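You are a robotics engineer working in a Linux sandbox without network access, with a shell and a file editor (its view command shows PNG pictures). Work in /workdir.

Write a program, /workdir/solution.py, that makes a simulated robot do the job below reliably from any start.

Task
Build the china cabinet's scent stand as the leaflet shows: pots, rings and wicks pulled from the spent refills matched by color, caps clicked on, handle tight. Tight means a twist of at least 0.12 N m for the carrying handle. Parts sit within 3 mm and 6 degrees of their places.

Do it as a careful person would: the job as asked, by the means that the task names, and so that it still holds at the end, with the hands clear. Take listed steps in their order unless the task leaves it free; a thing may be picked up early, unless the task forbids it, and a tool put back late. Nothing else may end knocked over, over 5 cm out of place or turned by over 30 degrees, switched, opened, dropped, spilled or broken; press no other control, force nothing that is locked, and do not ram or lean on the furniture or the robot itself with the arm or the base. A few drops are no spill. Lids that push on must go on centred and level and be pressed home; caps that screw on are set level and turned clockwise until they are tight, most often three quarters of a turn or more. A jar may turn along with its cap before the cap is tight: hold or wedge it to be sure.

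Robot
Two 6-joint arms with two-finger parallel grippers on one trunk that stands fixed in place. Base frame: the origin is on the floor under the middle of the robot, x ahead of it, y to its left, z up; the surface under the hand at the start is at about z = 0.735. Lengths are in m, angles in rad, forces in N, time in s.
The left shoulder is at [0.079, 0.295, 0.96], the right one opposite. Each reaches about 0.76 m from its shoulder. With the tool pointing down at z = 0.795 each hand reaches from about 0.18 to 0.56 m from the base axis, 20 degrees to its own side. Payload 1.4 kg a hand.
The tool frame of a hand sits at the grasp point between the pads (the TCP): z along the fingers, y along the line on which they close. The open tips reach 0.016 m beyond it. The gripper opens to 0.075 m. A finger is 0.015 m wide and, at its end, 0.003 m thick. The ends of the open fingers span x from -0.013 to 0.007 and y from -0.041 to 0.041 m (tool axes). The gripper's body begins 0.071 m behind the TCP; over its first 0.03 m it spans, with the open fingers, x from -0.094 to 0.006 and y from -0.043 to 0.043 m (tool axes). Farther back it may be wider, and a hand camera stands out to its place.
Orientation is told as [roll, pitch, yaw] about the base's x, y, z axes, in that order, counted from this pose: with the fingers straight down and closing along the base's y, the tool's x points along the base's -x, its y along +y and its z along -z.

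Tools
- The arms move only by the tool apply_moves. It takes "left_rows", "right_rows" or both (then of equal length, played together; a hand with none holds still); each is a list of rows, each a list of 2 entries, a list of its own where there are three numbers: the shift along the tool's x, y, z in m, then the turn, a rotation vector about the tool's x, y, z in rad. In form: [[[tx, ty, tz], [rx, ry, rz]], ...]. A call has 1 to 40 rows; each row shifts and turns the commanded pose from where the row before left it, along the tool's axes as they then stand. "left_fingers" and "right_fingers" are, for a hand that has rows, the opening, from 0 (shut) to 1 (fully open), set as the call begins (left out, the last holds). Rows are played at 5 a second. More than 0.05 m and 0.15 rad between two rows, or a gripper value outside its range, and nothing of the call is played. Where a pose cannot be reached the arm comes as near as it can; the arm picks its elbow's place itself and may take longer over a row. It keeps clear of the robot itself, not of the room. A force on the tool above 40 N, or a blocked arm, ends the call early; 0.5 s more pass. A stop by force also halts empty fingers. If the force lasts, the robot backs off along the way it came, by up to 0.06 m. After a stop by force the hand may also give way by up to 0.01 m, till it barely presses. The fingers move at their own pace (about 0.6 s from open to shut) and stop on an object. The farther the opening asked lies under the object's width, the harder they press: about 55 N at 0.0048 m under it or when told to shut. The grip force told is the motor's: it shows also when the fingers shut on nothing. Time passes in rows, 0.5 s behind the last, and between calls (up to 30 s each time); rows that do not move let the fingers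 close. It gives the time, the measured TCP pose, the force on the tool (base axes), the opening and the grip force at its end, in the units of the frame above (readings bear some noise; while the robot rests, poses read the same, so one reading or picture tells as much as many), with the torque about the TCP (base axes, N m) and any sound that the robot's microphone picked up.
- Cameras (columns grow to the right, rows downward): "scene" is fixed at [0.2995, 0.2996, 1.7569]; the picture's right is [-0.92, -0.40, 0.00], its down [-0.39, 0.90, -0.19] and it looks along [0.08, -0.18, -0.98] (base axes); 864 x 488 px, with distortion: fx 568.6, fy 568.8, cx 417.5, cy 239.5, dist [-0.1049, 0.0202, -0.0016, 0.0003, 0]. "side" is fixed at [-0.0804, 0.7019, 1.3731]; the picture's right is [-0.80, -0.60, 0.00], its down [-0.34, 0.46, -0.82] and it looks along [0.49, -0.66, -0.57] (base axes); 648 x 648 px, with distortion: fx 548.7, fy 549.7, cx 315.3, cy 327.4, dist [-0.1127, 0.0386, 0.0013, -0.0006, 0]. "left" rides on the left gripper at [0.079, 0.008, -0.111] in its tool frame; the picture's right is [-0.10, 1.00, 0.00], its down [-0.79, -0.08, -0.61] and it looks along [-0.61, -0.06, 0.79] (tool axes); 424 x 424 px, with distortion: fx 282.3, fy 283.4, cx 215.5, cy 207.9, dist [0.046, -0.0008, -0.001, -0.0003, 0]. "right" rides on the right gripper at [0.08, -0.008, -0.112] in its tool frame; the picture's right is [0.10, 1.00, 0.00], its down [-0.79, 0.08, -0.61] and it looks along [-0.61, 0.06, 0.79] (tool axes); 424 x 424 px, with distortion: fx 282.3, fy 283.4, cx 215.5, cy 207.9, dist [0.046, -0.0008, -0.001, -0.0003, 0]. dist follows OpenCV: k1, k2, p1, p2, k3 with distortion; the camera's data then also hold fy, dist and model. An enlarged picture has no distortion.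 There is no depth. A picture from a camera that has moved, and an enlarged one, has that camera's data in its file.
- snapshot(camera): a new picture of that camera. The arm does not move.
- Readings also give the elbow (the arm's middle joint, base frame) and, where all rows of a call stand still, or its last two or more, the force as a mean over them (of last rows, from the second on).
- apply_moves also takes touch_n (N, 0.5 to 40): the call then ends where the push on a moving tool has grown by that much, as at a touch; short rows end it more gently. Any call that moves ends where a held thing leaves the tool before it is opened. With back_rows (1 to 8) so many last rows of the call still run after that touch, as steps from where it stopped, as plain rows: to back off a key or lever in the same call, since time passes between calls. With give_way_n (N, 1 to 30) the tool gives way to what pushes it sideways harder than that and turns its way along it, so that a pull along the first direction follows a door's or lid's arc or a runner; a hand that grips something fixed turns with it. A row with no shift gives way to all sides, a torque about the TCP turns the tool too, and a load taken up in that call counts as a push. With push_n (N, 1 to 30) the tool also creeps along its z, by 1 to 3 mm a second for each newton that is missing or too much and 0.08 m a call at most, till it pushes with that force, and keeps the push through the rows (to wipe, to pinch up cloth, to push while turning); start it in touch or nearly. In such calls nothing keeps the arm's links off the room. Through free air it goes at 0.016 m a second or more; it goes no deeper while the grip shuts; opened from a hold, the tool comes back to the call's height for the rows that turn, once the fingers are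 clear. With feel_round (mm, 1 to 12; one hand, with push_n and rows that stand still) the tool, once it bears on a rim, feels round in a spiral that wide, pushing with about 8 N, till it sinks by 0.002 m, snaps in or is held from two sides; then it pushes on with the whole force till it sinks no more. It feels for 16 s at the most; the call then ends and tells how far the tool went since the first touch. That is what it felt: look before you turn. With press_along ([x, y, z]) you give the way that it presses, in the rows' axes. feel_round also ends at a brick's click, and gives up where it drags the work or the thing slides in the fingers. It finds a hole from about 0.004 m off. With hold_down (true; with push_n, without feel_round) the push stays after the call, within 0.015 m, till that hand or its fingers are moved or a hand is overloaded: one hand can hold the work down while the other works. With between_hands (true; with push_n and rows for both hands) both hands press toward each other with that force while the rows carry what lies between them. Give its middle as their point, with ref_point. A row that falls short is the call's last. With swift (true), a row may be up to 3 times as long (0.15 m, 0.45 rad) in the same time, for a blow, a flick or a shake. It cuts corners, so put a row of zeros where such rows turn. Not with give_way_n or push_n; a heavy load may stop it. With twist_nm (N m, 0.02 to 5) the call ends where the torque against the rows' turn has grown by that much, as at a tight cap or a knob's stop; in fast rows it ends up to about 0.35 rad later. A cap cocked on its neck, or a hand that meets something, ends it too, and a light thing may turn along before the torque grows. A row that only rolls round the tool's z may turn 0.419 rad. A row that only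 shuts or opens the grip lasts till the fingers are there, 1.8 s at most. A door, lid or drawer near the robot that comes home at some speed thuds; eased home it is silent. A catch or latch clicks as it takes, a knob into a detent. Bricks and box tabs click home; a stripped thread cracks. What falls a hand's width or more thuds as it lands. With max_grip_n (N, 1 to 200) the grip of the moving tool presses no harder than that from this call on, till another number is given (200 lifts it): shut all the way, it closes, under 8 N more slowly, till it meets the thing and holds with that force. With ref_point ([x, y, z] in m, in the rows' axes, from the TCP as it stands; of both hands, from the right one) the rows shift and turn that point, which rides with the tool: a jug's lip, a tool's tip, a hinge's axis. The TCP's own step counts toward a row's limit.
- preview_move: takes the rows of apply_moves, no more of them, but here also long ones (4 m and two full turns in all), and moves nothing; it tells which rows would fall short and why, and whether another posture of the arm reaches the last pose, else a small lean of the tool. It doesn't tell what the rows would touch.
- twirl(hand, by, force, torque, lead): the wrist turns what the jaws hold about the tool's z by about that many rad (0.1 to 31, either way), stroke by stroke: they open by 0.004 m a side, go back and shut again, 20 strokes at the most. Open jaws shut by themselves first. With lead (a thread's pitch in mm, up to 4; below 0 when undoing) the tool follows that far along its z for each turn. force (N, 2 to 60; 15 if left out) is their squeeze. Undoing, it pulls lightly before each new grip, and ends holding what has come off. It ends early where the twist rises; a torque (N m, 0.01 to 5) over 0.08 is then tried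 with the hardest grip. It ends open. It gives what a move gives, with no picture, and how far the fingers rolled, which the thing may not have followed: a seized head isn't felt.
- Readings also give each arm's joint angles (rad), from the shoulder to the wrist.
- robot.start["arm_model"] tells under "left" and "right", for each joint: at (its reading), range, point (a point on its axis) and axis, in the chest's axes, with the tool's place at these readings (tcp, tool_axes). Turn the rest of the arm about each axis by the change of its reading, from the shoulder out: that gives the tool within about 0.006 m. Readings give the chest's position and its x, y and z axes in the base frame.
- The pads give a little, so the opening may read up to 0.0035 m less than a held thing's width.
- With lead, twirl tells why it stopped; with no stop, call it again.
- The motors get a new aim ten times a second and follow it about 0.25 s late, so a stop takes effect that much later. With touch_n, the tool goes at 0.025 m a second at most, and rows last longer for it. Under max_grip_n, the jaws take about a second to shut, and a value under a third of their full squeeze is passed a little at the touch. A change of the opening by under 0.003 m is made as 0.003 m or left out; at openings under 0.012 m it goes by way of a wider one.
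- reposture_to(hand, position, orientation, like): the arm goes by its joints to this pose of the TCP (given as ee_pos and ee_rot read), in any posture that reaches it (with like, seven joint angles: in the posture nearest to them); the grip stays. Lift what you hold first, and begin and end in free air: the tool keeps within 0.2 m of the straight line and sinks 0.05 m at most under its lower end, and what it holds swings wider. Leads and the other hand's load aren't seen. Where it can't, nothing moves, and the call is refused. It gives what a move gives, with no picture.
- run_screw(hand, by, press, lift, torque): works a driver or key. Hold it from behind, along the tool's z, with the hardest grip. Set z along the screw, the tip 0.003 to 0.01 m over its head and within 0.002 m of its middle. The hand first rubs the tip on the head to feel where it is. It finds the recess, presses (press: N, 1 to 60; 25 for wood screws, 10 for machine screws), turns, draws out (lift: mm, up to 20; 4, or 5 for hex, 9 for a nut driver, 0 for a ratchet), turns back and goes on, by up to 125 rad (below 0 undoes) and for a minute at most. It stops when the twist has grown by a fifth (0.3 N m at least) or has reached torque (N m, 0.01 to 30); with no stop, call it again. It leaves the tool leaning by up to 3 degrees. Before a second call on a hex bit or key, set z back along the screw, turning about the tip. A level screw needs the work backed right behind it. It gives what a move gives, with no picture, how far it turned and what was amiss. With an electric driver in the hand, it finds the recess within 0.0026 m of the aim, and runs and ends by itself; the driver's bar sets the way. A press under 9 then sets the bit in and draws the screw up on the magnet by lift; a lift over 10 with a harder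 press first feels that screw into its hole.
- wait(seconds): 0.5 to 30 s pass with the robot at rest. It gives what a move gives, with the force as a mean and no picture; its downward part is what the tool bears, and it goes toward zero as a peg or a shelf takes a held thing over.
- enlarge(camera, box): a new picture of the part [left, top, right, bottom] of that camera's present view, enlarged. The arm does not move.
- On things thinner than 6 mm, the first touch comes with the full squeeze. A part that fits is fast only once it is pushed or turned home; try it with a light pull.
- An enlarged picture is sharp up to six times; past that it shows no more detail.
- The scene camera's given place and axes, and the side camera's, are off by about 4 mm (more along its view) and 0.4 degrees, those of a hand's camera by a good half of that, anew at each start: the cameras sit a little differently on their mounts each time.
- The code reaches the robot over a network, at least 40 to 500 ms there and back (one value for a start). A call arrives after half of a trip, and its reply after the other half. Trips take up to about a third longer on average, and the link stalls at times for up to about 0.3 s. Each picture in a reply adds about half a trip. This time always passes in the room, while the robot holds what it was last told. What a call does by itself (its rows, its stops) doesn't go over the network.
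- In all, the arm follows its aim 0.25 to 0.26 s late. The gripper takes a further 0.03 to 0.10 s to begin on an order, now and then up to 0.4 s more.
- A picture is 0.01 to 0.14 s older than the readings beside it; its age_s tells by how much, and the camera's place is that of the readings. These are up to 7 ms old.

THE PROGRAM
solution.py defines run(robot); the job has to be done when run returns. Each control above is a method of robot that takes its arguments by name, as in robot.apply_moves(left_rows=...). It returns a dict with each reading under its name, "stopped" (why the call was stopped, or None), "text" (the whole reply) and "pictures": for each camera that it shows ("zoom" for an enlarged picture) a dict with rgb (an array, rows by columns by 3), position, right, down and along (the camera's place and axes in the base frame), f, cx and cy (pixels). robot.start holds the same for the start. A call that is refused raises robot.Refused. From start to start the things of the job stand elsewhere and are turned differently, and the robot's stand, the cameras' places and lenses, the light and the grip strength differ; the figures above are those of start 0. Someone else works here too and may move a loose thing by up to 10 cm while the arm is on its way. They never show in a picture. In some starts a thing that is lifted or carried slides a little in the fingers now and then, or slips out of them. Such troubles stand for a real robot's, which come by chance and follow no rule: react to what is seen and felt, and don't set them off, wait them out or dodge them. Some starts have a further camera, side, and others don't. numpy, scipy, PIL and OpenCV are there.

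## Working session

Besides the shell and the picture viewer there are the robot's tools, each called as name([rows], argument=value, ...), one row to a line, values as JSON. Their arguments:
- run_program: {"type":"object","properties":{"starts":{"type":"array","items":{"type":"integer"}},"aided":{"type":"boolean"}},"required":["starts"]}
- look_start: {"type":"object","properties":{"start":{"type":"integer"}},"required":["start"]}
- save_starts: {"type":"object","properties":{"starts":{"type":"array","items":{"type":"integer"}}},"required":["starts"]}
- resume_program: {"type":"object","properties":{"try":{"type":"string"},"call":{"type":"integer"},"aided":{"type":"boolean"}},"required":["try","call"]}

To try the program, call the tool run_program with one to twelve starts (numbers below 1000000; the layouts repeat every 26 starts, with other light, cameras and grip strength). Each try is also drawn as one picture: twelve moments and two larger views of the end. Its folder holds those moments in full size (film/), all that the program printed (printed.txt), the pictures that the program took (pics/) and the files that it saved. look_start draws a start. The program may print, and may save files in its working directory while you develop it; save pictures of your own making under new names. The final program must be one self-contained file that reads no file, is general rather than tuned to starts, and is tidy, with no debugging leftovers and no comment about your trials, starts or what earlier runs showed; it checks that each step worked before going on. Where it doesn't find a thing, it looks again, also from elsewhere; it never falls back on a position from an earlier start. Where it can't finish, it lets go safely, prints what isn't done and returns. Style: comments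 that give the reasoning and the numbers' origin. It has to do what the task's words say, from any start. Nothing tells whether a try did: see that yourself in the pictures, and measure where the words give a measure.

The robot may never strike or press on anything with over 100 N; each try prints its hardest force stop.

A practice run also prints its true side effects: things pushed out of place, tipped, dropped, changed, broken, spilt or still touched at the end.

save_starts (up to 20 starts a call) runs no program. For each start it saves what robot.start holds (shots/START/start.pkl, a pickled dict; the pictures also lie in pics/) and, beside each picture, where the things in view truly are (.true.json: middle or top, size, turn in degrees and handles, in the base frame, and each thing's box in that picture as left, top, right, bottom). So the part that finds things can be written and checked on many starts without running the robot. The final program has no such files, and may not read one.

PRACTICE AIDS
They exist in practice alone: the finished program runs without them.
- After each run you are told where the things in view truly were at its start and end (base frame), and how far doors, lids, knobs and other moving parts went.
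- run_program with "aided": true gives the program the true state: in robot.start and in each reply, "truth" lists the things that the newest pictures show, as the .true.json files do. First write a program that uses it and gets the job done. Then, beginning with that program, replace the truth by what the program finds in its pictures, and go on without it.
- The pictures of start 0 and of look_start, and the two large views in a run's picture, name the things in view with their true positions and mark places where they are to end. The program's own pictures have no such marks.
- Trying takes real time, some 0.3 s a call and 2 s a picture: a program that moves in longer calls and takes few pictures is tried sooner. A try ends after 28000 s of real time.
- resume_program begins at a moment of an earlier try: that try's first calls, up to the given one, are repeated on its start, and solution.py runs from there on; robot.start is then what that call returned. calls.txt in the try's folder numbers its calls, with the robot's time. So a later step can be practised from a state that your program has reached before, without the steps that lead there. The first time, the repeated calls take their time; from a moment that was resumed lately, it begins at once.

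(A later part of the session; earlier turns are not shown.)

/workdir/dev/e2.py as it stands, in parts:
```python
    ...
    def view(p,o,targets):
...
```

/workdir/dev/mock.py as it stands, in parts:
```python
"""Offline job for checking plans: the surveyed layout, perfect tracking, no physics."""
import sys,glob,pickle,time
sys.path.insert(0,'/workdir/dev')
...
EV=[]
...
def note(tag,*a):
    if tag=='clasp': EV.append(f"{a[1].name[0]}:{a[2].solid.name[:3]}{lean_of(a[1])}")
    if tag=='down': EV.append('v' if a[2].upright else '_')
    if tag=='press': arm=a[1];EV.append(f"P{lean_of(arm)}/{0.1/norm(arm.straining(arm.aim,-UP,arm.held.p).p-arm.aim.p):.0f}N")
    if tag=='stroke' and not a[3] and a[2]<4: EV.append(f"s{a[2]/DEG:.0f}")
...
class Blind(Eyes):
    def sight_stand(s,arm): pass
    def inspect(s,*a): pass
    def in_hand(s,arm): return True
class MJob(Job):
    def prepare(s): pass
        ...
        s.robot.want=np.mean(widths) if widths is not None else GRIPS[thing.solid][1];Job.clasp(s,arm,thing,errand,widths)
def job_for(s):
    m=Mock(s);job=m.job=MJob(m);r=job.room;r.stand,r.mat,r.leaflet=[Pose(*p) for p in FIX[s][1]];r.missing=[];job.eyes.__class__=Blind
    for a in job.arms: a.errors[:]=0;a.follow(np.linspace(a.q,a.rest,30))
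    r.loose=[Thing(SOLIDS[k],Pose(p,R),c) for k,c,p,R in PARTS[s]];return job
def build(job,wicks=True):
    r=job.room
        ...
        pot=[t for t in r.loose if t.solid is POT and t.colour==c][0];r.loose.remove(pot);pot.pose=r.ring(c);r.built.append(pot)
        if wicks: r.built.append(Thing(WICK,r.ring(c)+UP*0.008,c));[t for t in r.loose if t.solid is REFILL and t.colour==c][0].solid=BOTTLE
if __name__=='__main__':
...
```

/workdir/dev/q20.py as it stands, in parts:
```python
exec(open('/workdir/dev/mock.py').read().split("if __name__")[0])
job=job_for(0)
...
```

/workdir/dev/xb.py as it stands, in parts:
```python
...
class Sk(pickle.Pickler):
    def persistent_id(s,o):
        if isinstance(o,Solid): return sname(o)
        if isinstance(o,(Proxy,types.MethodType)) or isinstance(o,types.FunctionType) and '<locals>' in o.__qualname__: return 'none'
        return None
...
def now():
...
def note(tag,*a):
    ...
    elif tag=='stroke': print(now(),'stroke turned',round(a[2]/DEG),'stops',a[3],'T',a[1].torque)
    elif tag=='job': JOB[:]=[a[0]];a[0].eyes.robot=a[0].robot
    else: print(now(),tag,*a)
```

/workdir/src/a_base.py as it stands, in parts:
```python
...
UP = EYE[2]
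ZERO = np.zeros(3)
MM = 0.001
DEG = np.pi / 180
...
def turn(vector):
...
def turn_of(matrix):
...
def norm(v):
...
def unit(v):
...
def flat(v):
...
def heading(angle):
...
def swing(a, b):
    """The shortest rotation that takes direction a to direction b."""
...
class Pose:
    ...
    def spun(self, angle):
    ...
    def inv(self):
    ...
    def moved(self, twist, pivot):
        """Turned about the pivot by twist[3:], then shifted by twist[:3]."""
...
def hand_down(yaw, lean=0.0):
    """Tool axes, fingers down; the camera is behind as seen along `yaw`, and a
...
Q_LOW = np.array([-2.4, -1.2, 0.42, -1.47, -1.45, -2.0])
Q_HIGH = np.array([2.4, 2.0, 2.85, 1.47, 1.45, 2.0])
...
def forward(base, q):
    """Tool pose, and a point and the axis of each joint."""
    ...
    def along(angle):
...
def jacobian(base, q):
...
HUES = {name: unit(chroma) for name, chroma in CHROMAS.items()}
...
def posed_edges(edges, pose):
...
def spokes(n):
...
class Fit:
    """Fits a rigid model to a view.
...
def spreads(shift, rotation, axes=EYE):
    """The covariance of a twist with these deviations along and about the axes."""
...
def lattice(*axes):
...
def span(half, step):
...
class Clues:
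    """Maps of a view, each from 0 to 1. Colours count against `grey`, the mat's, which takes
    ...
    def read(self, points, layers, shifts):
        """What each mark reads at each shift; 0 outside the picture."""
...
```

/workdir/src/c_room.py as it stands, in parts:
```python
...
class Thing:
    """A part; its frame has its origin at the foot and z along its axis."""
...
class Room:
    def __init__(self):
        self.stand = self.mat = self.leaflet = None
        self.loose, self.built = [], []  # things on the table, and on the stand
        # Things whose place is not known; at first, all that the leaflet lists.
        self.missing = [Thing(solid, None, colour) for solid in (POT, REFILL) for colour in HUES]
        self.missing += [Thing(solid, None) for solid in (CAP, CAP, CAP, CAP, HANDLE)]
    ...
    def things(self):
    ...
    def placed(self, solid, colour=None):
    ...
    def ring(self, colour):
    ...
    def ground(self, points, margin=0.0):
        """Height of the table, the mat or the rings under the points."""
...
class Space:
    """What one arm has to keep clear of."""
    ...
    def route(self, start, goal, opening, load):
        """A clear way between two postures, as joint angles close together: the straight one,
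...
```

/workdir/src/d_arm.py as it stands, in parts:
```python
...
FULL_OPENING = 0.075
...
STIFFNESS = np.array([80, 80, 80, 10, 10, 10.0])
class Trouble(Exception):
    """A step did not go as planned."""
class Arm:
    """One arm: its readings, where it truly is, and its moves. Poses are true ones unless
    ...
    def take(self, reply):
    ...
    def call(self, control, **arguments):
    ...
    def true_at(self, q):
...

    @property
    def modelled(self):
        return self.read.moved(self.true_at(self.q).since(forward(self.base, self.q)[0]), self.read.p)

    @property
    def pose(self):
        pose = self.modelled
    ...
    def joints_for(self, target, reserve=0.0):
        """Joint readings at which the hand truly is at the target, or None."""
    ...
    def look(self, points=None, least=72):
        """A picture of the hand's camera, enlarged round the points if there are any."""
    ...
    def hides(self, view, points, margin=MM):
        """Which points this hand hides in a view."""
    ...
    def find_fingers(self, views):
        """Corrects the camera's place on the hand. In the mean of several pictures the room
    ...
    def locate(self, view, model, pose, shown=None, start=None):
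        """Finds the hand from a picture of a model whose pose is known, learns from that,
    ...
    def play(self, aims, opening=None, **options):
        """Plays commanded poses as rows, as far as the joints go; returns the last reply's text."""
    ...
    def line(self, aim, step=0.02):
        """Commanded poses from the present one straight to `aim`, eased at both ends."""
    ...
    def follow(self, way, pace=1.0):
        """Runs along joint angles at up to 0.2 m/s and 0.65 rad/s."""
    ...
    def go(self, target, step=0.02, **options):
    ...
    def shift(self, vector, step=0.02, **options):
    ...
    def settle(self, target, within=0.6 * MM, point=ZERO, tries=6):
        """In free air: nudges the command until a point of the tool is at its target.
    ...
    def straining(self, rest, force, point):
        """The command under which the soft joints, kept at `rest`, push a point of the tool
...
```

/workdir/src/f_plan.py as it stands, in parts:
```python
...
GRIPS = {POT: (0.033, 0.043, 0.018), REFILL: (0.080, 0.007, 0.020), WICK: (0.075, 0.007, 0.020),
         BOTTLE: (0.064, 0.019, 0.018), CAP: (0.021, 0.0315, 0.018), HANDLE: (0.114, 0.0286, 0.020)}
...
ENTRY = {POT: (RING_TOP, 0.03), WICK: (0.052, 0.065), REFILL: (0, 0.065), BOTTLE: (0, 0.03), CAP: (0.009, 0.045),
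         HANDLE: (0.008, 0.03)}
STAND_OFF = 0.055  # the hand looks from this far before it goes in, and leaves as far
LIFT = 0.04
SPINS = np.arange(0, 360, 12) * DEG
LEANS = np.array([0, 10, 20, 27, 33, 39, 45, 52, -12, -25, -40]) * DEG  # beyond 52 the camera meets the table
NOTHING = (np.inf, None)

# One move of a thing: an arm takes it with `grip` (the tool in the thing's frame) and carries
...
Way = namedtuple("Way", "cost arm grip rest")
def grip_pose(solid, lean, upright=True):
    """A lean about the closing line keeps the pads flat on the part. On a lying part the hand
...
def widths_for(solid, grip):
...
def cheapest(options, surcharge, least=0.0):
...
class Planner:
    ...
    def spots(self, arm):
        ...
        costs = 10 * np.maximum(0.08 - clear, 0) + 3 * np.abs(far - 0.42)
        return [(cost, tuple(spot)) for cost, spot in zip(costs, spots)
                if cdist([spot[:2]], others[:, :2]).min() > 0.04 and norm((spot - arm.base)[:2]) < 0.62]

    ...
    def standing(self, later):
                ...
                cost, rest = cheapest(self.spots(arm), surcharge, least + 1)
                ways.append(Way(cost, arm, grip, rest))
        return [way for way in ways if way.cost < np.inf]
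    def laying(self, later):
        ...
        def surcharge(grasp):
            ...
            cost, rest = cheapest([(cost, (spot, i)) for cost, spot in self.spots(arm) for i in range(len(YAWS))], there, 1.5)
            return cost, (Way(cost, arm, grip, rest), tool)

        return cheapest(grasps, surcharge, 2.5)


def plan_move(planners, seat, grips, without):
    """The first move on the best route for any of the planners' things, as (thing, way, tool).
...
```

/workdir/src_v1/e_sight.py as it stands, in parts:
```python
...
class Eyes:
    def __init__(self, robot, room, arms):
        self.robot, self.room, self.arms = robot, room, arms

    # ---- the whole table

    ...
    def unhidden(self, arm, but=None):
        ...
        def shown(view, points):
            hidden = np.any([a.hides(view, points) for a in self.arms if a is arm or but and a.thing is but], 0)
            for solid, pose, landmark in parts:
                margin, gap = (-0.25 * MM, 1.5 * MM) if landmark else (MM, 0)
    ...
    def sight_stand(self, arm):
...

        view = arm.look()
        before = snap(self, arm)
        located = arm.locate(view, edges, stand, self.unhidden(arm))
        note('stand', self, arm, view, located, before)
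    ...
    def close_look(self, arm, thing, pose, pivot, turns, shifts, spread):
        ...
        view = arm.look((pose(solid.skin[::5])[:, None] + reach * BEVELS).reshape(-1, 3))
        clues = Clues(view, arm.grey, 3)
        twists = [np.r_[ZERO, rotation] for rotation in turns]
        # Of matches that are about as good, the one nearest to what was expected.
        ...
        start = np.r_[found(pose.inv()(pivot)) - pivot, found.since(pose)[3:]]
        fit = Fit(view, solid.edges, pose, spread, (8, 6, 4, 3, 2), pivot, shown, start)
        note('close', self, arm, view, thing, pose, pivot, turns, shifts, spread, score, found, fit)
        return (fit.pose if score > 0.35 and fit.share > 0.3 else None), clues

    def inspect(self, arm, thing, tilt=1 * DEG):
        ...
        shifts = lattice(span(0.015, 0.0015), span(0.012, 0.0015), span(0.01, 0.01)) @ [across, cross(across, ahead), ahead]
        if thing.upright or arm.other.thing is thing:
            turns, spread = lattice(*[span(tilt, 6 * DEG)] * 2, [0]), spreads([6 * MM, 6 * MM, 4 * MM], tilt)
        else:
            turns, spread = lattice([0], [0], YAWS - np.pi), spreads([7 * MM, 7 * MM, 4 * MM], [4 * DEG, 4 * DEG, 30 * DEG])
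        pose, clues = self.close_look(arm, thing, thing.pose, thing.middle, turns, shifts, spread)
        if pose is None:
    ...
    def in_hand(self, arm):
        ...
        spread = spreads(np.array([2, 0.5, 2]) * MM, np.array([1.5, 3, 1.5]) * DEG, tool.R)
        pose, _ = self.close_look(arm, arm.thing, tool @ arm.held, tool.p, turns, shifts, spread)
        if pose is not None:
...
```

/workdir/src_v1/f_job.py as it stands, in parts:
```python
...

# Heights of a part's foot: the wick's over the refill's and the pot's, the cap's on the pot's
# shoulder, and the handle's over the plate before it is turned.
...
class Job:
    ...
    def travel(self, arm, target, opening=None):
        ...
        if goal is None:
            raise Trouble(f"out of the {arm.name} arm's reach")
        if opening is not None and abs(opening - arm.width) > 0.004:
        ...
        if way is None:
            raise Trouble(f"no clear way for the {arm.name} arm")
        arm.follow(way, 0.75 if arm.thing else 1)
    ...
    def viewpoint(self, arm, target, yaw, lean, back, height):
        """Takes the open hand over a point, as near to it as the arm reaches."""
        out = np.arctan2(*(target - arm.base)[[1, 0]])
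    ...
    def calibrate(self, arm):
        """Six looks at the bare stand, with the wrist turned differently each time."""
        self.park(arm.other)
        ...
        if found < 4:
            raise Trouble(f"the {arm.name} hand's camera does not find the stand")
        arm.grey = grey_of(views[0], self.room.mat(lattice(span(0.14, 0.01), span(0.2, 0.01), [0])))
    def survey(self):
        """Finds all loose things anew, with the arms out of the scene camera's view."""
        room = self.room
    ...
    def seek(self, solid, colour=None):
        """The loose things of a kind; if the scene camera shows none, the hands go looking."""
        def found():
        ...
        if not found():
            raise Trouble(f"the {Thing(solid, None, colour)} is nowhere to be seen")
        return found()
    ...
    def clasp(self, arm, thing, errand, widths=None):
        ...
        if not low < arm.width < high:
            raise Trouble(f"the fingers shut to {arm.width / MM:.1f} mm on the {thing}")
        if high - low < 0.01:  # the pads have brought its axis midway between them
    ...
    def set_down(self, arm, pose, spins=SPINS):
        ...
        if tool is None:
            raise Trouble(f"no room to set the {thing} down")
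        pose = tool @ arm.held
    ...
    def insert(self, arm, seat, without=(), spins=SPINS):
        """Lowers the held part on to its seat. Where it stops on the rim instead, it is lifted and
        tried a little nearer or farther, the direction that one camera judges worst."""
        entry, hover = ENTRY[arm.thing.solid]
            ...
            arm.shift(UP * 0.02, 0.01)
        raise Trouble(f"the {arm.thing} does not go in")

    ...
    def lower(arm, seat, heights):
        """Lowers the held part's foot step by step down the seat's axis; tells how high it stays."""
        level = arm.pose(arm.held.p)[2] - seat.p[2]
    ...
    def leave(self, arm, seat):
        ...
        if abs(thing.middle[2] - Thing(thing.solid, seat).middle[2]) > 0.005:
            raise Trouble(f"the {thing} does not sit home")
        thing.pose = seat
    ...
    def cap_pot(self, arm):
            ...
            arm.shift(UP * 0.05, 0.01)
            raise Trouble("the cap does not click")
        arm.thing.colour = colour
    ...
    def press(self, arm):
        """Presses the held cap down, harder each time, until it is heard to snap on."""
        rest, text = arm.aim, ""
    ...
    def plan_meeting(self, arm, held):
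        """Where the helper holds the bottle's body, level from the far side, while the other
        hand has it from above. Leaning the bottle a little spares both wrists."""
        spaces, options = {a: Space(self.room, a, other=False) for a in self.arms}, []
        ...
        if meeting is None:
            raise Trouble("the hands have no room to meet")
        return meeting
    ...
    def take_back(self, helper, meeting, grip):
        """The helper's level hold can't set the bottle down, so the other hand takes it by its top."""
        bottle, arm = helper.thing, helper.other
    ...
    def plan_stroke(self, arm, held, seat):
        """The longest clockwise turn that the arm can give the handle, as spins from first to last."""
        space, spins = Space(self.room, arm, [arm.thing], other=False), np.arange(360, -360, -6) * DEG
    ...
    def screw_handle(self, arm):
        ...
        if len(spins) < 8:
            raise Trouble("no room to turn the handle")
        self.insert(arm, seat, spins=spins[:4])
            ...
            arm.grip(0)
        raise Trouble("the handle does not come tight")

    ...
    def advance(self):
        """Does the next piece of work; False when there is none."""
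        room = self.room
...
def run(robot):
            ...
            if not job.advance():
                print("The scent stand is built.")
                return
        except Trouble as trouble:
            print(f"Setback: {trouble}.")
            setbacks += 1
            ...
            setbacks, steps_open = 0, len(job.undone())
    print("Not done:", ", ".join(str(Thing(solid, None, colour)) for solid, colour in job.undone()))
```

```bash
cd /workdir && python3 - <<'E'
s=open('src/f_plan.py').read()
i=s.index("def plan_move(")
s=s[:i].rstrip('\n')+'''

    def first_move(self, seat, leans, without):
        """The way and the grasp to begin with; None if there is none. `leans` lists (cost, lean) for the seat."""
        def seating(upright):
            return self.seating(seat, [(cost, grip_pose(self.solid, lean, upright)) for cost, lean in leans], without)

        ways = seating(self.thing.upright)
        best, least = self.take(self.thing.pose, ways), min((way.cost for way in ways), default=0)
        if best[0] > least + MOVE + 1 and self.solid is not WICK:
            ways = self.standing(seating(True))
            best = min(best, self.take(self.thing.pose, ways), key=lambda option: option[0])
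            if best[0] > min((way.cost for way in ways), default=0) + MOVE + 2 and not self.thing.upright:
                best = min(best, self.laying(ways), key=lambda option: option[0])
        return best[1]
'''
s=s.replace("ways.append(Way(cost, arm, grip, rest))","ways.append(Way(MOVE + cost, arm, grip, rest))")
s=s.replace("            return cost, (Way(cost, arm, grip, rest), tool)\n\n        return cheapest(grasps, surcharge, 2.5)","            return MOVE + least + cost, (Way(cost, arm, grip, rest), tool)\n\n        return cheapest(grasps, surcharge, MOVE + least + 2.5)")
s=s.replace("NOTHING = (np.inf, None)\n","# Costs: 1 is a gap of 6 mm, or a joint at the end of its range.\nMOVE, NOTHING = 1.5, (np.inf, None)\n")
s=s.replace('''        return [(cost, tuple(spot)) for cost, spot in zip(costs, spots)
                if cdist([spot[:2]], others[:, :2]).min() > 0.04 and norm((spot - arm.base)[:2]) < 0.62]''','''        return [(costs[i], tuple(spots[i])) for i in np.flatnonzero((clear > 0.04) & (far < 0.62))]''')
open('src/f_plan.py','w').write(s)
E
cat > src/g_job.py <<'E'


# -------------------------------------------------------------------- the job

# Heights of a part's foot: the wick's over the refill's and the pot's, the cap's on the pot's
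# shoulder, and the handle's over the plate before it is turned.
WICK_IN_REFILL, WICK_IN_POT, CAP_ON_POT, HANDLE_ON_STUD = 0.005, 0.008, 0.0513, 0.007
SIDE_GRIP = Pose(UP * 0.018, hand_down(np.pi, np.pi / 2))  # the helping hand on a refill's body
BODY_WIDTH = 0.0414
ORDER = ("yellow", "purple", "red", "green")  # the far rings first, so that no hand reaches over a part
TIGHT = 0.12
# The lean that suits each part's seat best, and the most it may have. At 10 degrees the push on
# a cap passes through the wrist's soft joint instead of bending it.
SEAT_LEANS = {POT: (17, 52), REFILL: (23, 52), WICK: (23, 52), BOTTLE: (20, 52), CAP: (10, 33), HANDLE: (20, 52)}


class Job:
    def __init__(self, robot):
        self.arms = Arm(robot, "left"), Arm(robot, "right")
        self.arms[0].other, self.arms[1].other = self.arms[::-1]
        self.robot, self.room = robot, Room()
        self.eyes = Eyes(robot, self.room, self.arms)
        self.stale = True  # whether things may have moved since the last survey
        note('job', self)

    # ---- getting about

    def travel(self, arm, target, opening=None):
        goal = arm.joints_for(target) if isinstance(target, Pose) else target
        if goal is None:
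            raise Trouble(f"out of the {arm.name} arm's reach")
        if opening is not None and abs(opening - arm.width) > 0.004:
            arm.grip(opening)
        way = Space(self.room, arm).route(arm.q, goal, arm.width, arm.load)
        if way is None:
            raise Trouble(f"no clear way for the {arm.name} arm")
        arm.follow(way, 0.75 if arm.thing else 1)

    def park(self, arm):
        """Out of the way; what the hand holds stays as upright as it is."""
        if not arm.parked:
            pitch = np.clip(arm.q[1:4].sum() - arm.rest[1:3].sum(), Q_LOW[3], Q_HIGH[3])
            self.travel(arm, np.r_[arm.rest[:3], pitch, arm.q[4:]] if arm.thing else arm.rest)

    def viewpoint(self, arm, target, yaw, lean, back, height):
        """Takes the open hand over a point, as near to it as the arm reaches."""
        self.park(arm.other)
        out = np.arctan2(*(target - arm.base)[[1, 0]])
        R = turn(heading(out + np.pi / 2) * -lean) @ hand_down(out + yaw)
        places = [Pose(target - heading(out) * (back + more) + UP * height, R) for more in np.arange(0, 0.4, 0.02)]
        self.travel(arm, next((p for p in places if arm.joints_for(p, 0.03) is not None), places[0]), FULL_OPENING)

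    def calibrate(self, arm):
        """Six looks at the bare stand, with the wrist turned differently each time."""
        stand, views, found = self.room.stand, [], 0
        for yaw, lean, back in ((0, 0.15, 0.06), (0.9, 0, 0.09), (1.5, 0.1, 0.1), (0, 0.55, 0.12), (-0.9, 0, 0.09),
                                (-1.5, 0.1, 0.1)):
            self.viewpoint(arm, stand.p, yaw, lean, back, 0.17)
            views.append(arm.look())
            if len(views) in (1, 3):
                arm.find_fingers(views)
            found += arm.locate(views[-1], stand_edges, stand, start=lambda v, p: ring_shift(v, stand, p)) is not None
        note('cal', arm, found, views)
        if found < 4:
            raise Trouble(f"the {arm.name} hand's camera does not find the stand")
        arm.grey = grey_of(views[0], self.room.mat(lattice(span(0.14, 0.01), span(0.2, 0.01), [0])))

    def survey(self):
        """Finds all loose things anew, with the arms out of the scene camera's view."""
        room = self.room
        for arm in self.arms:
            if room.leaflet:
                self.park(arm)
            elif not arm.parked:  # the hands start well above everything and go up and out from there
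                arm.follow(np.linspace(arm.q, arm.rest, 30))
        top = self.eyes.overview()
        if room.leaflet:
            self.eyes.check_stand(top)
        else:
            self.eyes.find_fixtures(top)
        room.loose, room.missing = [], room.missing + room.loose
        self.eyes.find_parts(top)
        if room.missing:
            self.eyes.find_parts(self.eyes.overview())
        self.stale = False
        note('survey', self)

    def seek(self, solid, colour=None):
        """The loose things of a kind; if the scene camera shows none, the hands go looking."""
        def found():
            return [t for t in self.room.loose if t.solid is solid and colour in (None, t.colour)]

        for arm, y in product(self.arms, (0.05, 0.3)):
            if not found() and not arm.thing:
                self.viewpoint(arm, self.room.mat([0, arm.side * y, 0]), 0, -0.3, 0.05, 0.25)
                self.eyes.find_parts(from_above(arm.look()))
        if not found():
            raise Trouble(f"the {Thing(solid, None, colour)} is nowhere to be seen")
        return found()

    # ---- taking and setting down

    def fetch(self, things, seat, errand, without=()):
        """Takes the handiest of these things, for its seat or for a move toward it."""
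        best, most = np.array(SEAT_LEANS[things[0].solid]) * DEG
        leans = [(1.5 * (lean - best) ** 2, lean) for lean in LEANS if abs(lean) <= most]
        for thing in sorted(things, key=lambda t: min(norm(t.middle - arm.base) for arm in self.arms) - t.upright):
            move = Planner(self.room, self.arms, thing).first_move(seat, leans, without)
            if move:
                way, tool = move
                note('plan', self, thing, way, tool)
                return self.pick(way.arm, thing, tool, errand if way.rest is None else partial(self.set_down, rest=way.rest))
        raise Trouble(f"the {things[0]} is out of reach")

    def pick(self, arm, thing, tool, errand):
        """Takes a thing from the table, unless a close look calls for another plan."""
        expected = copy.copy(thing)
        width, opening = widths_for(thing.solid, thing.pose.inv() @ tool)
        self.park(arm.other)
        self.travel(arm, tool.back(STAND_OFF), opening)
        self.eyes.inspect(arm, thing)
        self.eyes.check_colour(thing)
        twist = np.r_[thing.middle - expected.middle, ZERO]
        if thing.upright:  # its spin, which can't be seen, is what a refill has to come back with
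            thing.pose = Pose(thing.pose.p, swing(expected.pose.z, thing.pose.z) @ expected.pose.R)
        else:
            twist[3:] = turn_of(swing(flat(expected.pose.z), flat(thing.pose.z)))
        tool = tool.moved(twist, expected.middle)
        options = [(10 * abs(spin) + 500 * less, tool.moved(np.r_[ZERO, UP * spin], tool.p).back(less))
                   for spin in span(8 * DEG, 4 * DEG) for less in (0, 0.003)]
        _, tool = plan_pick(Space(self.room, arm, [thing]), options, opening)
        if tool is None or thing.colour != expected.colour or norm(twist[3:]) > 30 * DEG:
            return note('replan', thing, tool is None, norm(twist[3:]))
        self.close_in(arm, tool + UP * -0.003 * (thing.solid is WICK))  # for a wick the tips brush the ground
        self.stale = True
        self.clasp(arm, thing, errand, GRIPS[thing.solid][1], width)
        self.room.loose.remove(thing)
        if thing.solid is REFILL and not thing.home:
            thing.home = Pose(thing.pose.p, swing(thing.pose.z, UP) @ thing.pose.R)
        arm.shift(UP * LIFT, 0.012)

    @staticmethod
    def close_in(arm, tool):
        arm.go(tool.back(0.025))
        arm.go(tool, 0.01)
        arm.settle(tool, 1.0 * MM, tries=3)

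    def clasp(self, arm, thing, errand, least, most):
        held = arm.pose.inv() @ thing.pose
        arm.grip(0)
        note('clasp', self, arm, thing, held)
        if not least - 0.004 < arm.width < most + 0.004:
            raise Trouble(f"the fingers shut to {arm.width / MM:.1f} mm on the {thing}")
        if arm.width < least + 0.002:  # the pads have brought its axis midway between them
            at = held.inv().p[2] * UP
            R = swing(held.z, held.z * [1, 0, 1]) @ held.R
            held = Pose(held(at) * [1, 0, 1] - R @ at, R)
        arm.thing, arm.held, arm.errand = thing, held, errand

    def let_go(self, arm, more=0.013):
        arm.thing, self.stale = None, True
        arm.grip(arm.width + more)
        arm.shift(-STAND_OFF * arm.pose.z, 0.015)

    def set_down(self, arm, rest):
        """Carries the tool to `rest` and there sets the held thing on the ground."""
        thing = arm.thing
        self.park(arm.other)
        self.travel(arm, rest + UP * 0.03)
        if (rest @ arm.held).z[2] > 0.9:
            self.eyes.in_hand(arm)
            level = rest.moved(np.r_[ZERO, turn_of(swing((rest @ arm.held).z, UP))], rest.p)
            if plan_place(Space(self.room, arm), [(0, level + UP * 0.002)], *arm.load)[1]:
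                rest = level
        skin = (rest @ arm.held)(thing.solid.skin)
        rest = rest + UP * (self.room.ground(skin) - skin[:, 2]).max()
        arm.go(rest + UP * 0.008, 0.01)
        arm.go(rest + UP * -0.003, 0.004)
        thing.pose = rest @ arm.held + flat(arm.pose.p - rest.p)
        self.room.loose.append(thing)
        self.let_go(arm)
        note('down', self, arm, thing)

    def put_aside(self, arm):
        """Sets the held thing down on any free spot: standing, or else the way it hangs."""
        thing, planner = arm.thing, Planner(self.room, self.arms, arm.thing)
        hanging = Pose(R=(arm.pose @ arm.held).R)
        hanging = hanging + -(flat(hanging.z) * thing.solid.height / 2 + UP * hanging(thing.solid.skin)[:, 2].min())
        for pose in [Pose(), hanging]:
            def there(spot):
                return plan_place(planner.spaces[arm], round_axis(Pose(spot), pose @ arm.held.inv()), *arm.load)

            _, rest = cheapest(planner.spots(arm), there, 2)
            if rest:
                return self.set_down(arm, rest)
        raise Trouble(f"no room to set the {thing} down")

    # ---- putting a part on the stand

    def insert(self, arm, seat, without=(), spins=SPINS):
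        """Lowers the held part on to its seat. Where it stops on the rim instead, it is lifted and
        tried a little nearer or farther, the direction that one camera judges worst."""
        entry, hover = ENTRY[arm.thing.solid]
        self.park(arm.other)
        _, tool = plan_place(Space(self.room, arm, without), round_axis(seat, arm.held.inv(), spins), *arm.load, hover)
        if tool:
            seat = tool @ arm.held
            self.travel(arm, tool + UP * hover)
            self.eyes.sight_stand(arm)
        for offset in np.array([0, 0, 2, -2, 4, -4]) * MM if tool else ():
            self.eyes.in_hand(arm)
            aim = seat + offset * unit(flat(tool.R[:, 0]))
            above = (aim + UP * (entry + 0.005)) @ arm.held.inv()
            arm.go(above, 0.01)
            self.eyes.sight_stand(arm)
            arm.settle(above, point=arm.held.p)
            note('above', self, arm, aim)
            height = self.lower(arm, aim, entry - np.array([0, 4, 8, 13]) * MM)
            note('lowered', self, arm, aim, height)
            if height < entry - 4 * MM:
                return aim
            arm.shift(UP * 0.02, 0.01)
        if arm.thing.solid is not WICK:  # a fresh grip may do better; a wick would not stand
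            arm.errand = self.put_aside
        raise Trouble(f"the {arm.thing} does not go in")

    @staticmethod
    def lower(arm, seat, heights):
        """Lowers the held part's foot step by step down the seat's axis; tells how high it stays."""
        level = arm.pose(arm.held.p)[2] - seat.p[2]
        for height in heights:
            arm.shift(0.5 * flat(seat.p - arm.pose(arm.held.p)) + UP * (height - level), 0.006)
            level = height
        return arm.pose(arm.held.p)[2] - seat.p[2]

    def leave(self, arm, seat):
        arm.thing.pose = seat
        self.room.built.append(arm.thing)
        self.let_go(arm)

    def check_seated(self, arm, thing):
        """Looks from outside whether a part that was let go sits home."""
        seat = thing.pose
        self.eyes.sight_stand(arm)
        self.room.built.remove(thing)
        self.room.loose.append(thing)
        self.eyes.inspect(arm, thing, 3 * DEG)
        note('left', self, arm, thing, seat)
        if norm((thing.middle - seat(UP * thing.solid.height / 2)) * [1, 1, 0.8]) > 0.004:
            raise Trouble(f"the {thing} does not sit home")
        thing.pose = seat
        self.room.loose.remove(thing)
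        self.room.built.append(thing)

    def seat_pot(self, arm):
        pot, seat = arm.thing, self.room.ring(arm.thing.colour)
        self.insert(arm, seat)
        self.leave(arm, seat)
        self.check_seated(arm, pot)

    def insert_wick(self, arm):
        wick, pot = arm.thing, self.room.placed(POT, arm.thing.colour)
        seat = pot.pose + UP * WICK_IN_POT
        self.lower(arm, self.insert(arm, seat, [pot]), np.array([28, 16, 6]) * MM)
        self.leave(arm, seat)
        self.check_seated(arm, wick)

    def cap_pot(self, arm):
        colour = next(c for c in ORDER if not self.room.placed(CAP, c))
        under = [self.room.placed(solid, colour) for solid in (POT, WICK)]
        seat = under[0].pose + UP * CAP_ON_POT
        self.insert(arm, seat, under)
        if not self.press(arm):
            arm.shift(UP * 0.05, 0.01)
            raise Trouble("the cap does not click")
        arm.thing.colour = colour
        self.leave(arm, seat)

    def press(self, arm):
        """Presses the held cap down, harder each time, until it is heard to snap on."""
        rest, snapped = arm.aim, False
        for force in np.arange(8, 37, 4.0):
            try:
                arm.play(arm.line(arm.straining(rest, -UP * force, arm.held.p), 0.008))
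            except Trouble:
                break
            finally:
                snapped = "snap" in arm.reply["text"] or "click" in arm.reply["text"]
                note('press', self, arm, force, arm.reply["text"])
            if snapped:
                break
        arm.play(arm.line(rest, 0.012))
        return snapped

    # ---- the wicks: one hand lifts the refill by its wick, the other holds the bottle against the pull

    def plan_meeting(self, arm, held):
        """Where the helper holds the bottle's body, level from the far side, while the other
        hand has it from above. Leaning the bottle a little spares both wrists."""
        spaces, options = {a: Space(self.room, a, other=False) for a in self.arms}, []
        facing = held.inv().R[:, 1]
        for x, y, z, yaw, tilt in product((0.3, 0.35, 0.4), (-0.08, 0, 0.08), (0.88, 0.91, 0.94), (75, 90, 105), (0, 15, 30)):
            bottle = Pose([x, y, z], turn(UP * -arm.side * yaw * DEG) @ turn([0, -tilt * DEG, 0]))
            mine = bottle.spun(np.pi / 2 - np.arctan2(facing[1], facing[0])) @ held.inv()
            theirs = bottle @ SIDE_GRIP
            stations = [(arm, mine, 0.04, (REFILL, held)), (arm, mine + 0.085 * bottle.z, 0.04, None),
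                        (arm.other, theirs, 0.065, None), (arm.other, theirs.back(STAND_OFF), 0.065, None)]
            postures = [a.joints_for(tool, 0.05) for a, tool, _, _ in stations]
            if all(q is not None for q in postures):
                options.append((sum(map(awkwardness, postures)) / 2 + (tilt * DEG) ** 2, (postures, stations)))

        def surcharge(item):
            gap = min(spaces[s[0]].gap(q, *s[1:]) for q, s in zip(*item))
            return narrowness(gap - 0.015), (item[1][0][1], item[1][2][1])

        _, meeting = cheapest(options, surcharge)
        if meeting is None:
            arm.errand = self.put_back
            raise Trouble("the hands have no room to meet")
        return meeting

    def pull_wick(self, arm):
        refill, helper = arm.thing, arm.other
        self.park(helper)
        self.eyes.in_hand(arm)
        mine, theirs = self.plan_meeting(arm, arm.held)
        side_grip = (mine @ arm.held).inv() @ theirs
        self.travel(arm, mine)
        self.eyes.in_hand(arm)
        refill.pose = expected = arm.pose @ arm.held
        self.travel(helper, (expected @ side_grip).back(STAND_OFF), 0.068)
        self.eyes.inspect(helper, refill, 2 * DEG)
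        refill.pose = expected + (refill.pose(side_grip.p) - expected(side_grip.p))
        self.close_in(helper, refill.pose @ side_grip)
        errand = partial(self.take_back, meeting=helper.q, grip=arm.held.inv())
        self.clasp(helper, refill, errand, BODY_WIDTH, BODY_WIDTH)
        start = arm.pose.p
        try:
            arm.shift(0.085 * refill.pose.z, 0.006)
        finally:
            note('pull', self, arm, arm.reply["text"])
            if "pop" in arm.reply["text"] or not (arm.lost or helper.lost or norm(arm.pose.p - start) < 0.06):
                refill.solid = BOTTLE
                arm.thing, arm.errand = Thing(WICK, refill.pose, refill.colour), self.insert_wick
                arm.held = arm.held @ Pose(UP * WICK_IN_REFILL)

    def take_back(self, helper, meeting, grip):
        """The helper's level hold can't set the bottle down, so the other hand takes it by its top."""
        bottle, arm = helper.thing, helper.other
        grip, width = Pose(UP * GRIPS[bottle.solid][0], grip.R), GRIPS[bottle.solid][1]
        there = helper.true_at(meeting) @ helper.held @ grip
        self.travel(arm, there.back(STAND_OFF) + UP * 0.02, widths_for(bottle.solid, grip)[1])
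        self.travel(helper, meeting)
        self.eyes.in_hand(helper)
        bottle.pose = expected = helper.pose @ helper.held
        arm.go((expected @ grip).back(STAND_OFF))
        self.eyes.inspect(arm, bottle, 4 * DEG)
        bottle.pose = Pose(bottle.pose.p, swing(expected.z, bottle.pose.z) @ expected.R)
        self.close_in(arm, bottle.pose @ grip)
        self.clasp(arm, bottle, self.put_back if bottle.solid is BOTTLE else self.pull_wick, width, width)
        self.let_go(helper, 0.025)

    def put_back(self, arm):
        """Stands a refill where and how it stood, or as nearly so as there is room for."""
        self.park(arm.other)
        options = [(min(20 * spin ** 2, 20) + 100 * norm(shift), (arm.thing.home + shift).spun(spin) @ arm.held.inv())
                   for spin in span(np.pi, 8 * DEG) for shift in [ZERO, *(0.025 * spokes(6))]]
        _, rest = plan_place(Space(self.room, arm), options, *arm.load)
        if rest is None:
            return self.put_aside(arm)
        self.set_down(arm, rest)

    # ---- the handle

    def plan_stroke(self, arm, held, seat):
        """The longest clockwise turn that the arm can give the handle, as spins from first to last."""
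        space, spins = Space(self.room, arm, other=False), np.arange(360, -360, -6) * DEG
        tools = [seat.spun(spin) @ held.inv() for spin in spins[:60]]
        postures = [arm.joints_for(tool, 0.08) for tool in tools]
        free = [q is not None and space.gap(q, tool, 0.046) > 0.004 for q, tool in zip(postures, tools)] * 2
        runs = [(next((n for n in range(36) if not free[i + n]), 36), i) for i in range(60)]
        length, first = max(runs)
        return spins[first:first + length]

    def start_handle(self, arm):
        """Sets the handle on the stud. From then on it is never lifted: the stand would come along."""
        seat = self.room.stand + UP * HANDLE_ON_STUD
        spins = self.plan_stroke(arm, arm.held, seat)
        if len(spins) < 8:
            arm.errand = self.put_aside
            raise Trouble("no room to turn the handle")
        self.insert(arm, seat, spins=spins[:4])
        self.screw(arm, seat, spins)

    def screw(self, arm, seat, spins):
        """Turns the handle stroke by stroke, until it twice stops a twist well over the one asked for."""
        handle, grip = arm.thing, arm.held.inv()
        handle.pose, turned, stops = seat, 0.0, 0
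        self.room.built.append(handle)
        arm.thing = None

        def spin_now():
            R = seat.R.T @ (arm.pose @ grip.inv()).R
            return spins.mean() + (np.arctan2(R[1, 0], R[0, 0]) - spins.mean() + np.pi) % (2 * np.pi) - np.pi

        def reading(spin):
            q = arm.joints_for(seat.spun(spin) @ grip, -0.1)
            if q is None:
                raise Trouble("the handle is out of reach")
            return forward(arm.base, q)[0]

        def aims(last, step, rise):
            first = spin_now()
            return [reading(spin) + offset + UP * (rise - min(turned / (2 * np.pi), 4) * MM)  # 4 turns of 1 mm
                    for spin in np.linspace(first, last, int(abs(first - last) / step) + 2)[1:]]

        offset = arm.aim.p - reading(spin_now()).p  # with the few newtons down that keep the thread engaged
        while turned < 14 * np.pi:
            first = spin_now()
            try:
                # Slowly toward the end, as the arm runs on for a quarter of a second after a stop.
                arm.play(aims(spins[-1], 0.125 if turned < 6 * np.pi else 0.06, 0), twist_nm=TIGHT * (1.6 + 0.4 * stops))
                stops = 0
            except Trouble as stop:
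                if "torque" not in str(stop):
                    raise
                stops = 1 if first - spin_now() > 0.6 else stops + 1
            turned += first - spin_now()
            note('stroke', self, arm, turned, stops)
            if stops == 2:
                self.room.tight = True
                return self.let_go(arm)
            arm.grip(0.046)
            arm.play(aims(spins[0], 0.135, 0.004))
            arm.grip(0)
            if abs(arm.width - GRIPS[HANDLE][1]) > 0.004:
                raise Trouble("the fingers miss the handle")
        raise Trouble("the handle does not come tight")

    # ---- the order of work

    def undone(self):
        """The steps that are still open, in the leaflet's order; a refill that has fallen or strayed comes first."""
        room = self.room
        steps = [(solid, colour) for solid in (POT, WICK, CAP) for colour in ORDER]
        strays = [(BOTTLE, t.colour) for t in room.loose if t.solid is BOTTLE and not (t.upright and norm(t.pose.p - t.home.p) < 0.04)]
        return strays + [step for step in steps if not room.placed(*step)] + [(HANDLE, None)] * (not room.tight)

    def advance(self):
        """Does the next piece of work; False when there is none."""
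        room = self.room
        busy = sorted((arm for arm in self.arms if arm.thing), key=lambda arm: arm.thing.solid is not WICK)
        if busy:
            busy[0].errand(busy[0])
            return True
        if self.stale:
            self.survey()
        for arm in self.arms:
            if arm.grey is None:
                self.calibrate(arm)
        if not self.undone():
            return False
        solid, colour = self.undone()[0]
        pot, wick = room.placed(POT, colour), room.placed(WICK, colour)
        if solid is BOTTLE:
            self.fetch(self.seek(BOTTLE, colour), self.seek(BOTTLE, colour)[0].home, self.put_back)
        elif solid is POT:
            self.fetch(self.seek(POT, colour), room.ring(colour), self.seat_pot)
        elif solid is WICK and any(t.solid is WICK and t.colour == colour for t in room.loose + room.missing):
            self.fetch(self.seek(WICK, colour), pot.pose + UP * WICK_IN_POT, self.insert_wick, [pot])
        elif solid is WICK:
            self.fetch(self.seek(REFILL, colour), pot.pose, self.pull_wick, [pot])
        elif solid is CAP:
            self.fetch(self.seek(CAP), pot.pose + UP * CAP_ON_POT, self.cap_pot, [pot, wick])
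        else:
            self.fetch(self.seek(HANDLE), room.stand + UP * HANDLE_ON_STUD, self.start_handle)
        return True

    def recover(self):
        """Gets the hands clear after a setback and looks what has moved. What is still held stays held."""
        self.stale = True
        self.arms[0].call("wait", seconds=0.5)
        for arm in self.arms:
            thing, lost = arm.thing, arm.lost
            if lost or thing and thing is arm.other.thing and not arm.other.lost and arm.width > arm.other.width:
                arm.thing = None
            if lost and arm.other.thing is not thing:
                thing.pose = arm.pose @ arm.held
                self.room.missing.append(thing)
        for arm in self.arms:
            if not arm.thing and not arm.parked:
                arm.grip(min(arm.width + 0.015, FULL_OPENING) if arm.width > 0.002 else 0.04)
                for step in (-0.05 * arm.pose.z, 0.05 * UP):
                    if arm.joints_for(arm.pose + step, 0.02) is not None:
                        arm.shift(step)
        self.survey()


def run(robot):
    job, fewest, tries = Job(robot), np.inf, 0
    while tries < 20:  # a step takes two to eight pieces of work if all goes well
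        tries += 1
        try:
            if not job.advance():
                print("The scent stand is built.")
                return
        except Trouble as trouble:
            print(f"Setback: {trouble}.")
            tries += 1
            try:
                job.recover()
            except Trouble as trouble:
                print(f"Setback: {trouble}.")
        if len(job.undone()) < fewest:
            fewest, tries = len(job.undone()), 0
    print("Not done:", ", ".join(str(Thing(solid, None, colour)) for solid, colour in job.undone()))
E
python3 - <<'E'
s=open('/workdir/src/d_arm.py').read()
s=s.replace('''    @property
    def lost(self):''','''    @property
    def parked(self):
        return np.abs(self.q - self.rest)[:3].max() < 0.15

    @property
    def lost(self):''')
open('/workdir/src/d_arm.py','w').write(s)
s=open('/workdir/src/c_room.py').read()
s=s.replace('''        self.loose, self.built = [], []  # things on the table, and on the stand
''','''        self.loose, self.built = [], []  # things on the table, and on the stand
        self.tight = False  # the handle
''')
open('/workdir/src/c_room.py','w').write(s)
s=open('/workdir/src/e_sight.py').read()
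i=s.index("        pose, clues = self.close_look(arm, thing, thing.pose");j=s.index("    def in_hand")
s=s[:i]+'''        pose = self.close_look(arm, thing, thing.pose, thing.middle, turns, shifts, spread)
        if pose is None:
            raise Trouble(f"the {thing} is not where it was")
        thing.pose = pose

    def check_colour(self, thing):
        """From above, a part's colour may have been hidden. The last close look settles it."""
        if thing.solid in (POT, REFILL):
            colour = max(HUES, key=lambda name: self.tint(self.latest, thing.solid, thing.pose, name))
            twin = next((t for t in self.room.loose if t.solid is thing.solid and t.colour == colour), thing)
            thing.colour, twin.colour = twin.colour, thing.colour

'''+s[j:]
s=s.replace("pose, _ = self.close_look(arm, arm.thing","pose = self.close_look(arm, arm.thing")
s=s.replace("        clues = Clues(view, arm.grey, 3)\n","        clues = self.latest = Clues(view, arm.grey, 3)\n")
s=s.replace("fit = Fit(view, solid.edges, pose, spread, (8, 6, 4, 3, 2), pivot, shown, start)","# A mirror's outline is faint, and what it reflects is often taken for it.\n        fit = Fit(view, solid.edges, pose, spread, (8, 6, 4, 3, 2), pivot, shown, start, solid not in (CAP, HANDLE))")
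s=s.replace("return (fit.pose if score > 0.35 and fit.share > 0.3 else None), clues","return fit.pose if score > 0.4 and fit.share > 0.25 else None")
s=s.replace("        self.robot, self.room, self.arms = robot, room, arms\n","        self.robot, self.room, self.arms = robot, room, arms\n        self.latest = None  # the clues of the last close look\n")
s=s.replace('''            turns, spread = lattice(*[span(tilt, 6 * DEG)] * 2, [0]), spreads([6 * MM, 6 * MM, 4 * MM], tilt)
        else:
            turns, spread = lattice([0], [0], YAWS - np.pi), spreads([7 * MM, 7 * MM, 4 * MM], [4 * DEG, 4 * DEG, 30 * DEG])
''','''            turns, spread = lattice(*[span(tilt, 6 * DEG)] * 2, [0]), spreads([6 * MM, 6 * MM, rise], tilt)
        else:
            turns, spread = lattice([0], [0], YAWS - np.pi), spreads([7 * MM, 7 * MM, rise], [3 * DEG, 3 * DEG, 30 * DEG])
''')
s=s.replace('''        if thing.upright or arm.other.thing is thing:
''','''        rise = 4 * MM if arm.other.thing is thing else 2 * MM
        if thing.upright or arm.other.thing is thing:
''')
i=s.index("    def sight_stand");j=s.index("        view = arm.look()\n        before")
s=s[:i]+'''    def stand_model(self, eye):
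        """The edges of the stand and of the pots that sit in it."""
        pots = [self.room.stand.inv() @ t.pose for t in self.room.built if t.solid is POT]
        return np.vstack([stand_edges(eye)] + [posed_edges(POT.edges(pot.inv()(eye)), pot) for pot in pots])

    def check_stand(self, top):
        """Follows the stand if it has been shifted or turned."""
        fit = Fit(top, self.stand_model, self.room.stand, ON_GROUND, (6, 4, 3, 2), shown=self.unhidden(None))
        note('check', self, fit)

    def sight_stand(self, arm):
        """Finds the hand from the stand."""
'''+s[j:]
s=s.replace("arm.locate(view, edges, stand, self.unhidden(arm))","arm.locate(view, self.stand_model, self.room.stand, self.unhidden(arm))")
s=s.replace("hidden = np.any([a.hides(view, points) for a in self.arms if a is arm or but and a.thing is but], 0)\n","hidden = np.zeros(len(points), bool)\n            for hand in self.arms:\n                if hand is arm or but and hand.thing is but:\n                    hidden |= hand.hides(view, points)\n")
open('/workdir/src/e_sight.py','w').write(s)
s=open('/workdir/dev/xb.py').read()
s=s.replace("    elif tag=='job':","""    elif tag=='check': print(now(),'check stand',f'share {a[1].share:.2f}/{a[1].count}',np.round(a[1].twist[:2]*1e3,1),round(a[1].twist[5]/DEG,1))
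    elif tag=='plan': print(now(),'plan',a[1],a[2].arm.name,f'cost {a[2].cost:.1f} at',a[1].middle,'rest',a[2].rest and a[2].rest.p)
    elif tag=='job':""")
s=s.replace("if isinstance(o,(Proxy,types.MethodType))","if isinstance(o,(Proxy,types.MethodType,partial,Clues))")
open('/workdir/dev/xb.py','w').write(s)
s=open('/workdir/dev/mock.py').read()
i=s.index("class MJob");j=s.index("def job_for")
s=s[:i]+'''RNG=np.random.default_rng(int(os.environ.get('SEED',0)))
class MJob(Job):
    def survey(s):
        for a in s.arms: s.park(a)
        for t in s.room.loose:
            if getattr(t,'moved',0):
                t.moved=0;d=np.r_[RNG.normal(size=2)*3e-3,0]
                if t.upright: t.pose=Pose(flat(t.pose.p)+d+UP*MAT_Z)
                else: t.pose=lying(t.solid,flat(t.middle)+d+UP*MAT_Z,np.arctan2(t.pose.z[1],t.pose.z[0])+RNG.normal()*7*DEG,t.solid.height/2)
        s.stale=False
    def clasp(s,arm,thing,errand,least,most):
        thing.moved=1
        s.robot.want=least if most<least+.012 and RNG.random()<.7 else most;Job.clasp(s,arm,thing,errand,least,most)
'''+s[j:]
s=s.replace("import sys,glob","import os,sys,glob").replace("    def inspect(s,*a): pass\n","    def inspect(s,*a): pass\n    def check_colour(s,*a): pass\n")
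s=s.replace("for a in job.arms: a.errors[:]=0;","for a in job.arms: a.errors[:]=0;a.grey=1;")
s=s.replace(";[t for t in r.loose if t.solid is REFILL and t.colour==c][0].solid=BOTTLE",";b=[t for t in r.loose if t.solid is REFILL and t.colour==c][0];b.solid=BOTTLE;b.home=b.pose")
s=s.replace("    if tag=='down':","    if tag=='replan': EV.append('?')\n    if tag=='down':")
s=s.replace("{0.1/norm(arm.straining(arm.aim,-UP,arm.held.p).p-arm.aim.p):.0f}N","{0.2/np.abs(jacobian(arm.base,arm.q)[2]/STIFFNESS).max():.0f}N")
open('/workdir/dev/mock.py','w').write(s)
E
time python3 dev/mock.py all 5 0
```

```text
5 sim 903 calls 440 cpu 22 l:pot20 l:pot20 r:pot20 l:pot20 l:ref20 r:ref75 l:emp35 v r:ref20 l:ref75 r:emp35 v l:ref20 r:ref75 l:emp35 v r:ref20 l:ref75 r:emp35 v l:cap38 v l:cap10 P6/37N r:cap24 _ l:cap50 v l:cap20 P14/34N l:cap50 v l:cap10 P7/44N r:cap47 _ r:cap10 _ l:cap24 _ r:cap50 v r:cap10 P6/38N l:han33 s168
0 sim 877 calls 426 cpu 16 l:pot20 l:pot20 l:pot20 l:pot20 l:ref20 r:ref75 l:emp35 v l:ref20 r:ref75 l:emp35 v l:ref20 r:ref75 l:emp35 v r:ref20 l:ref75 r:emp35 v l:cap38 v l:cap10 P6/40N r:cap10 _ l:cap50 v l:cap10 P6/37N l:cap10 _ l:cap50 v l:cap10 P7/51N l:cap24 _ r:cap50 v l:cap10 P7/45N l:han20 s186
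real	0m38.623s
user	0m38.713s
sys	0m0.124s
```

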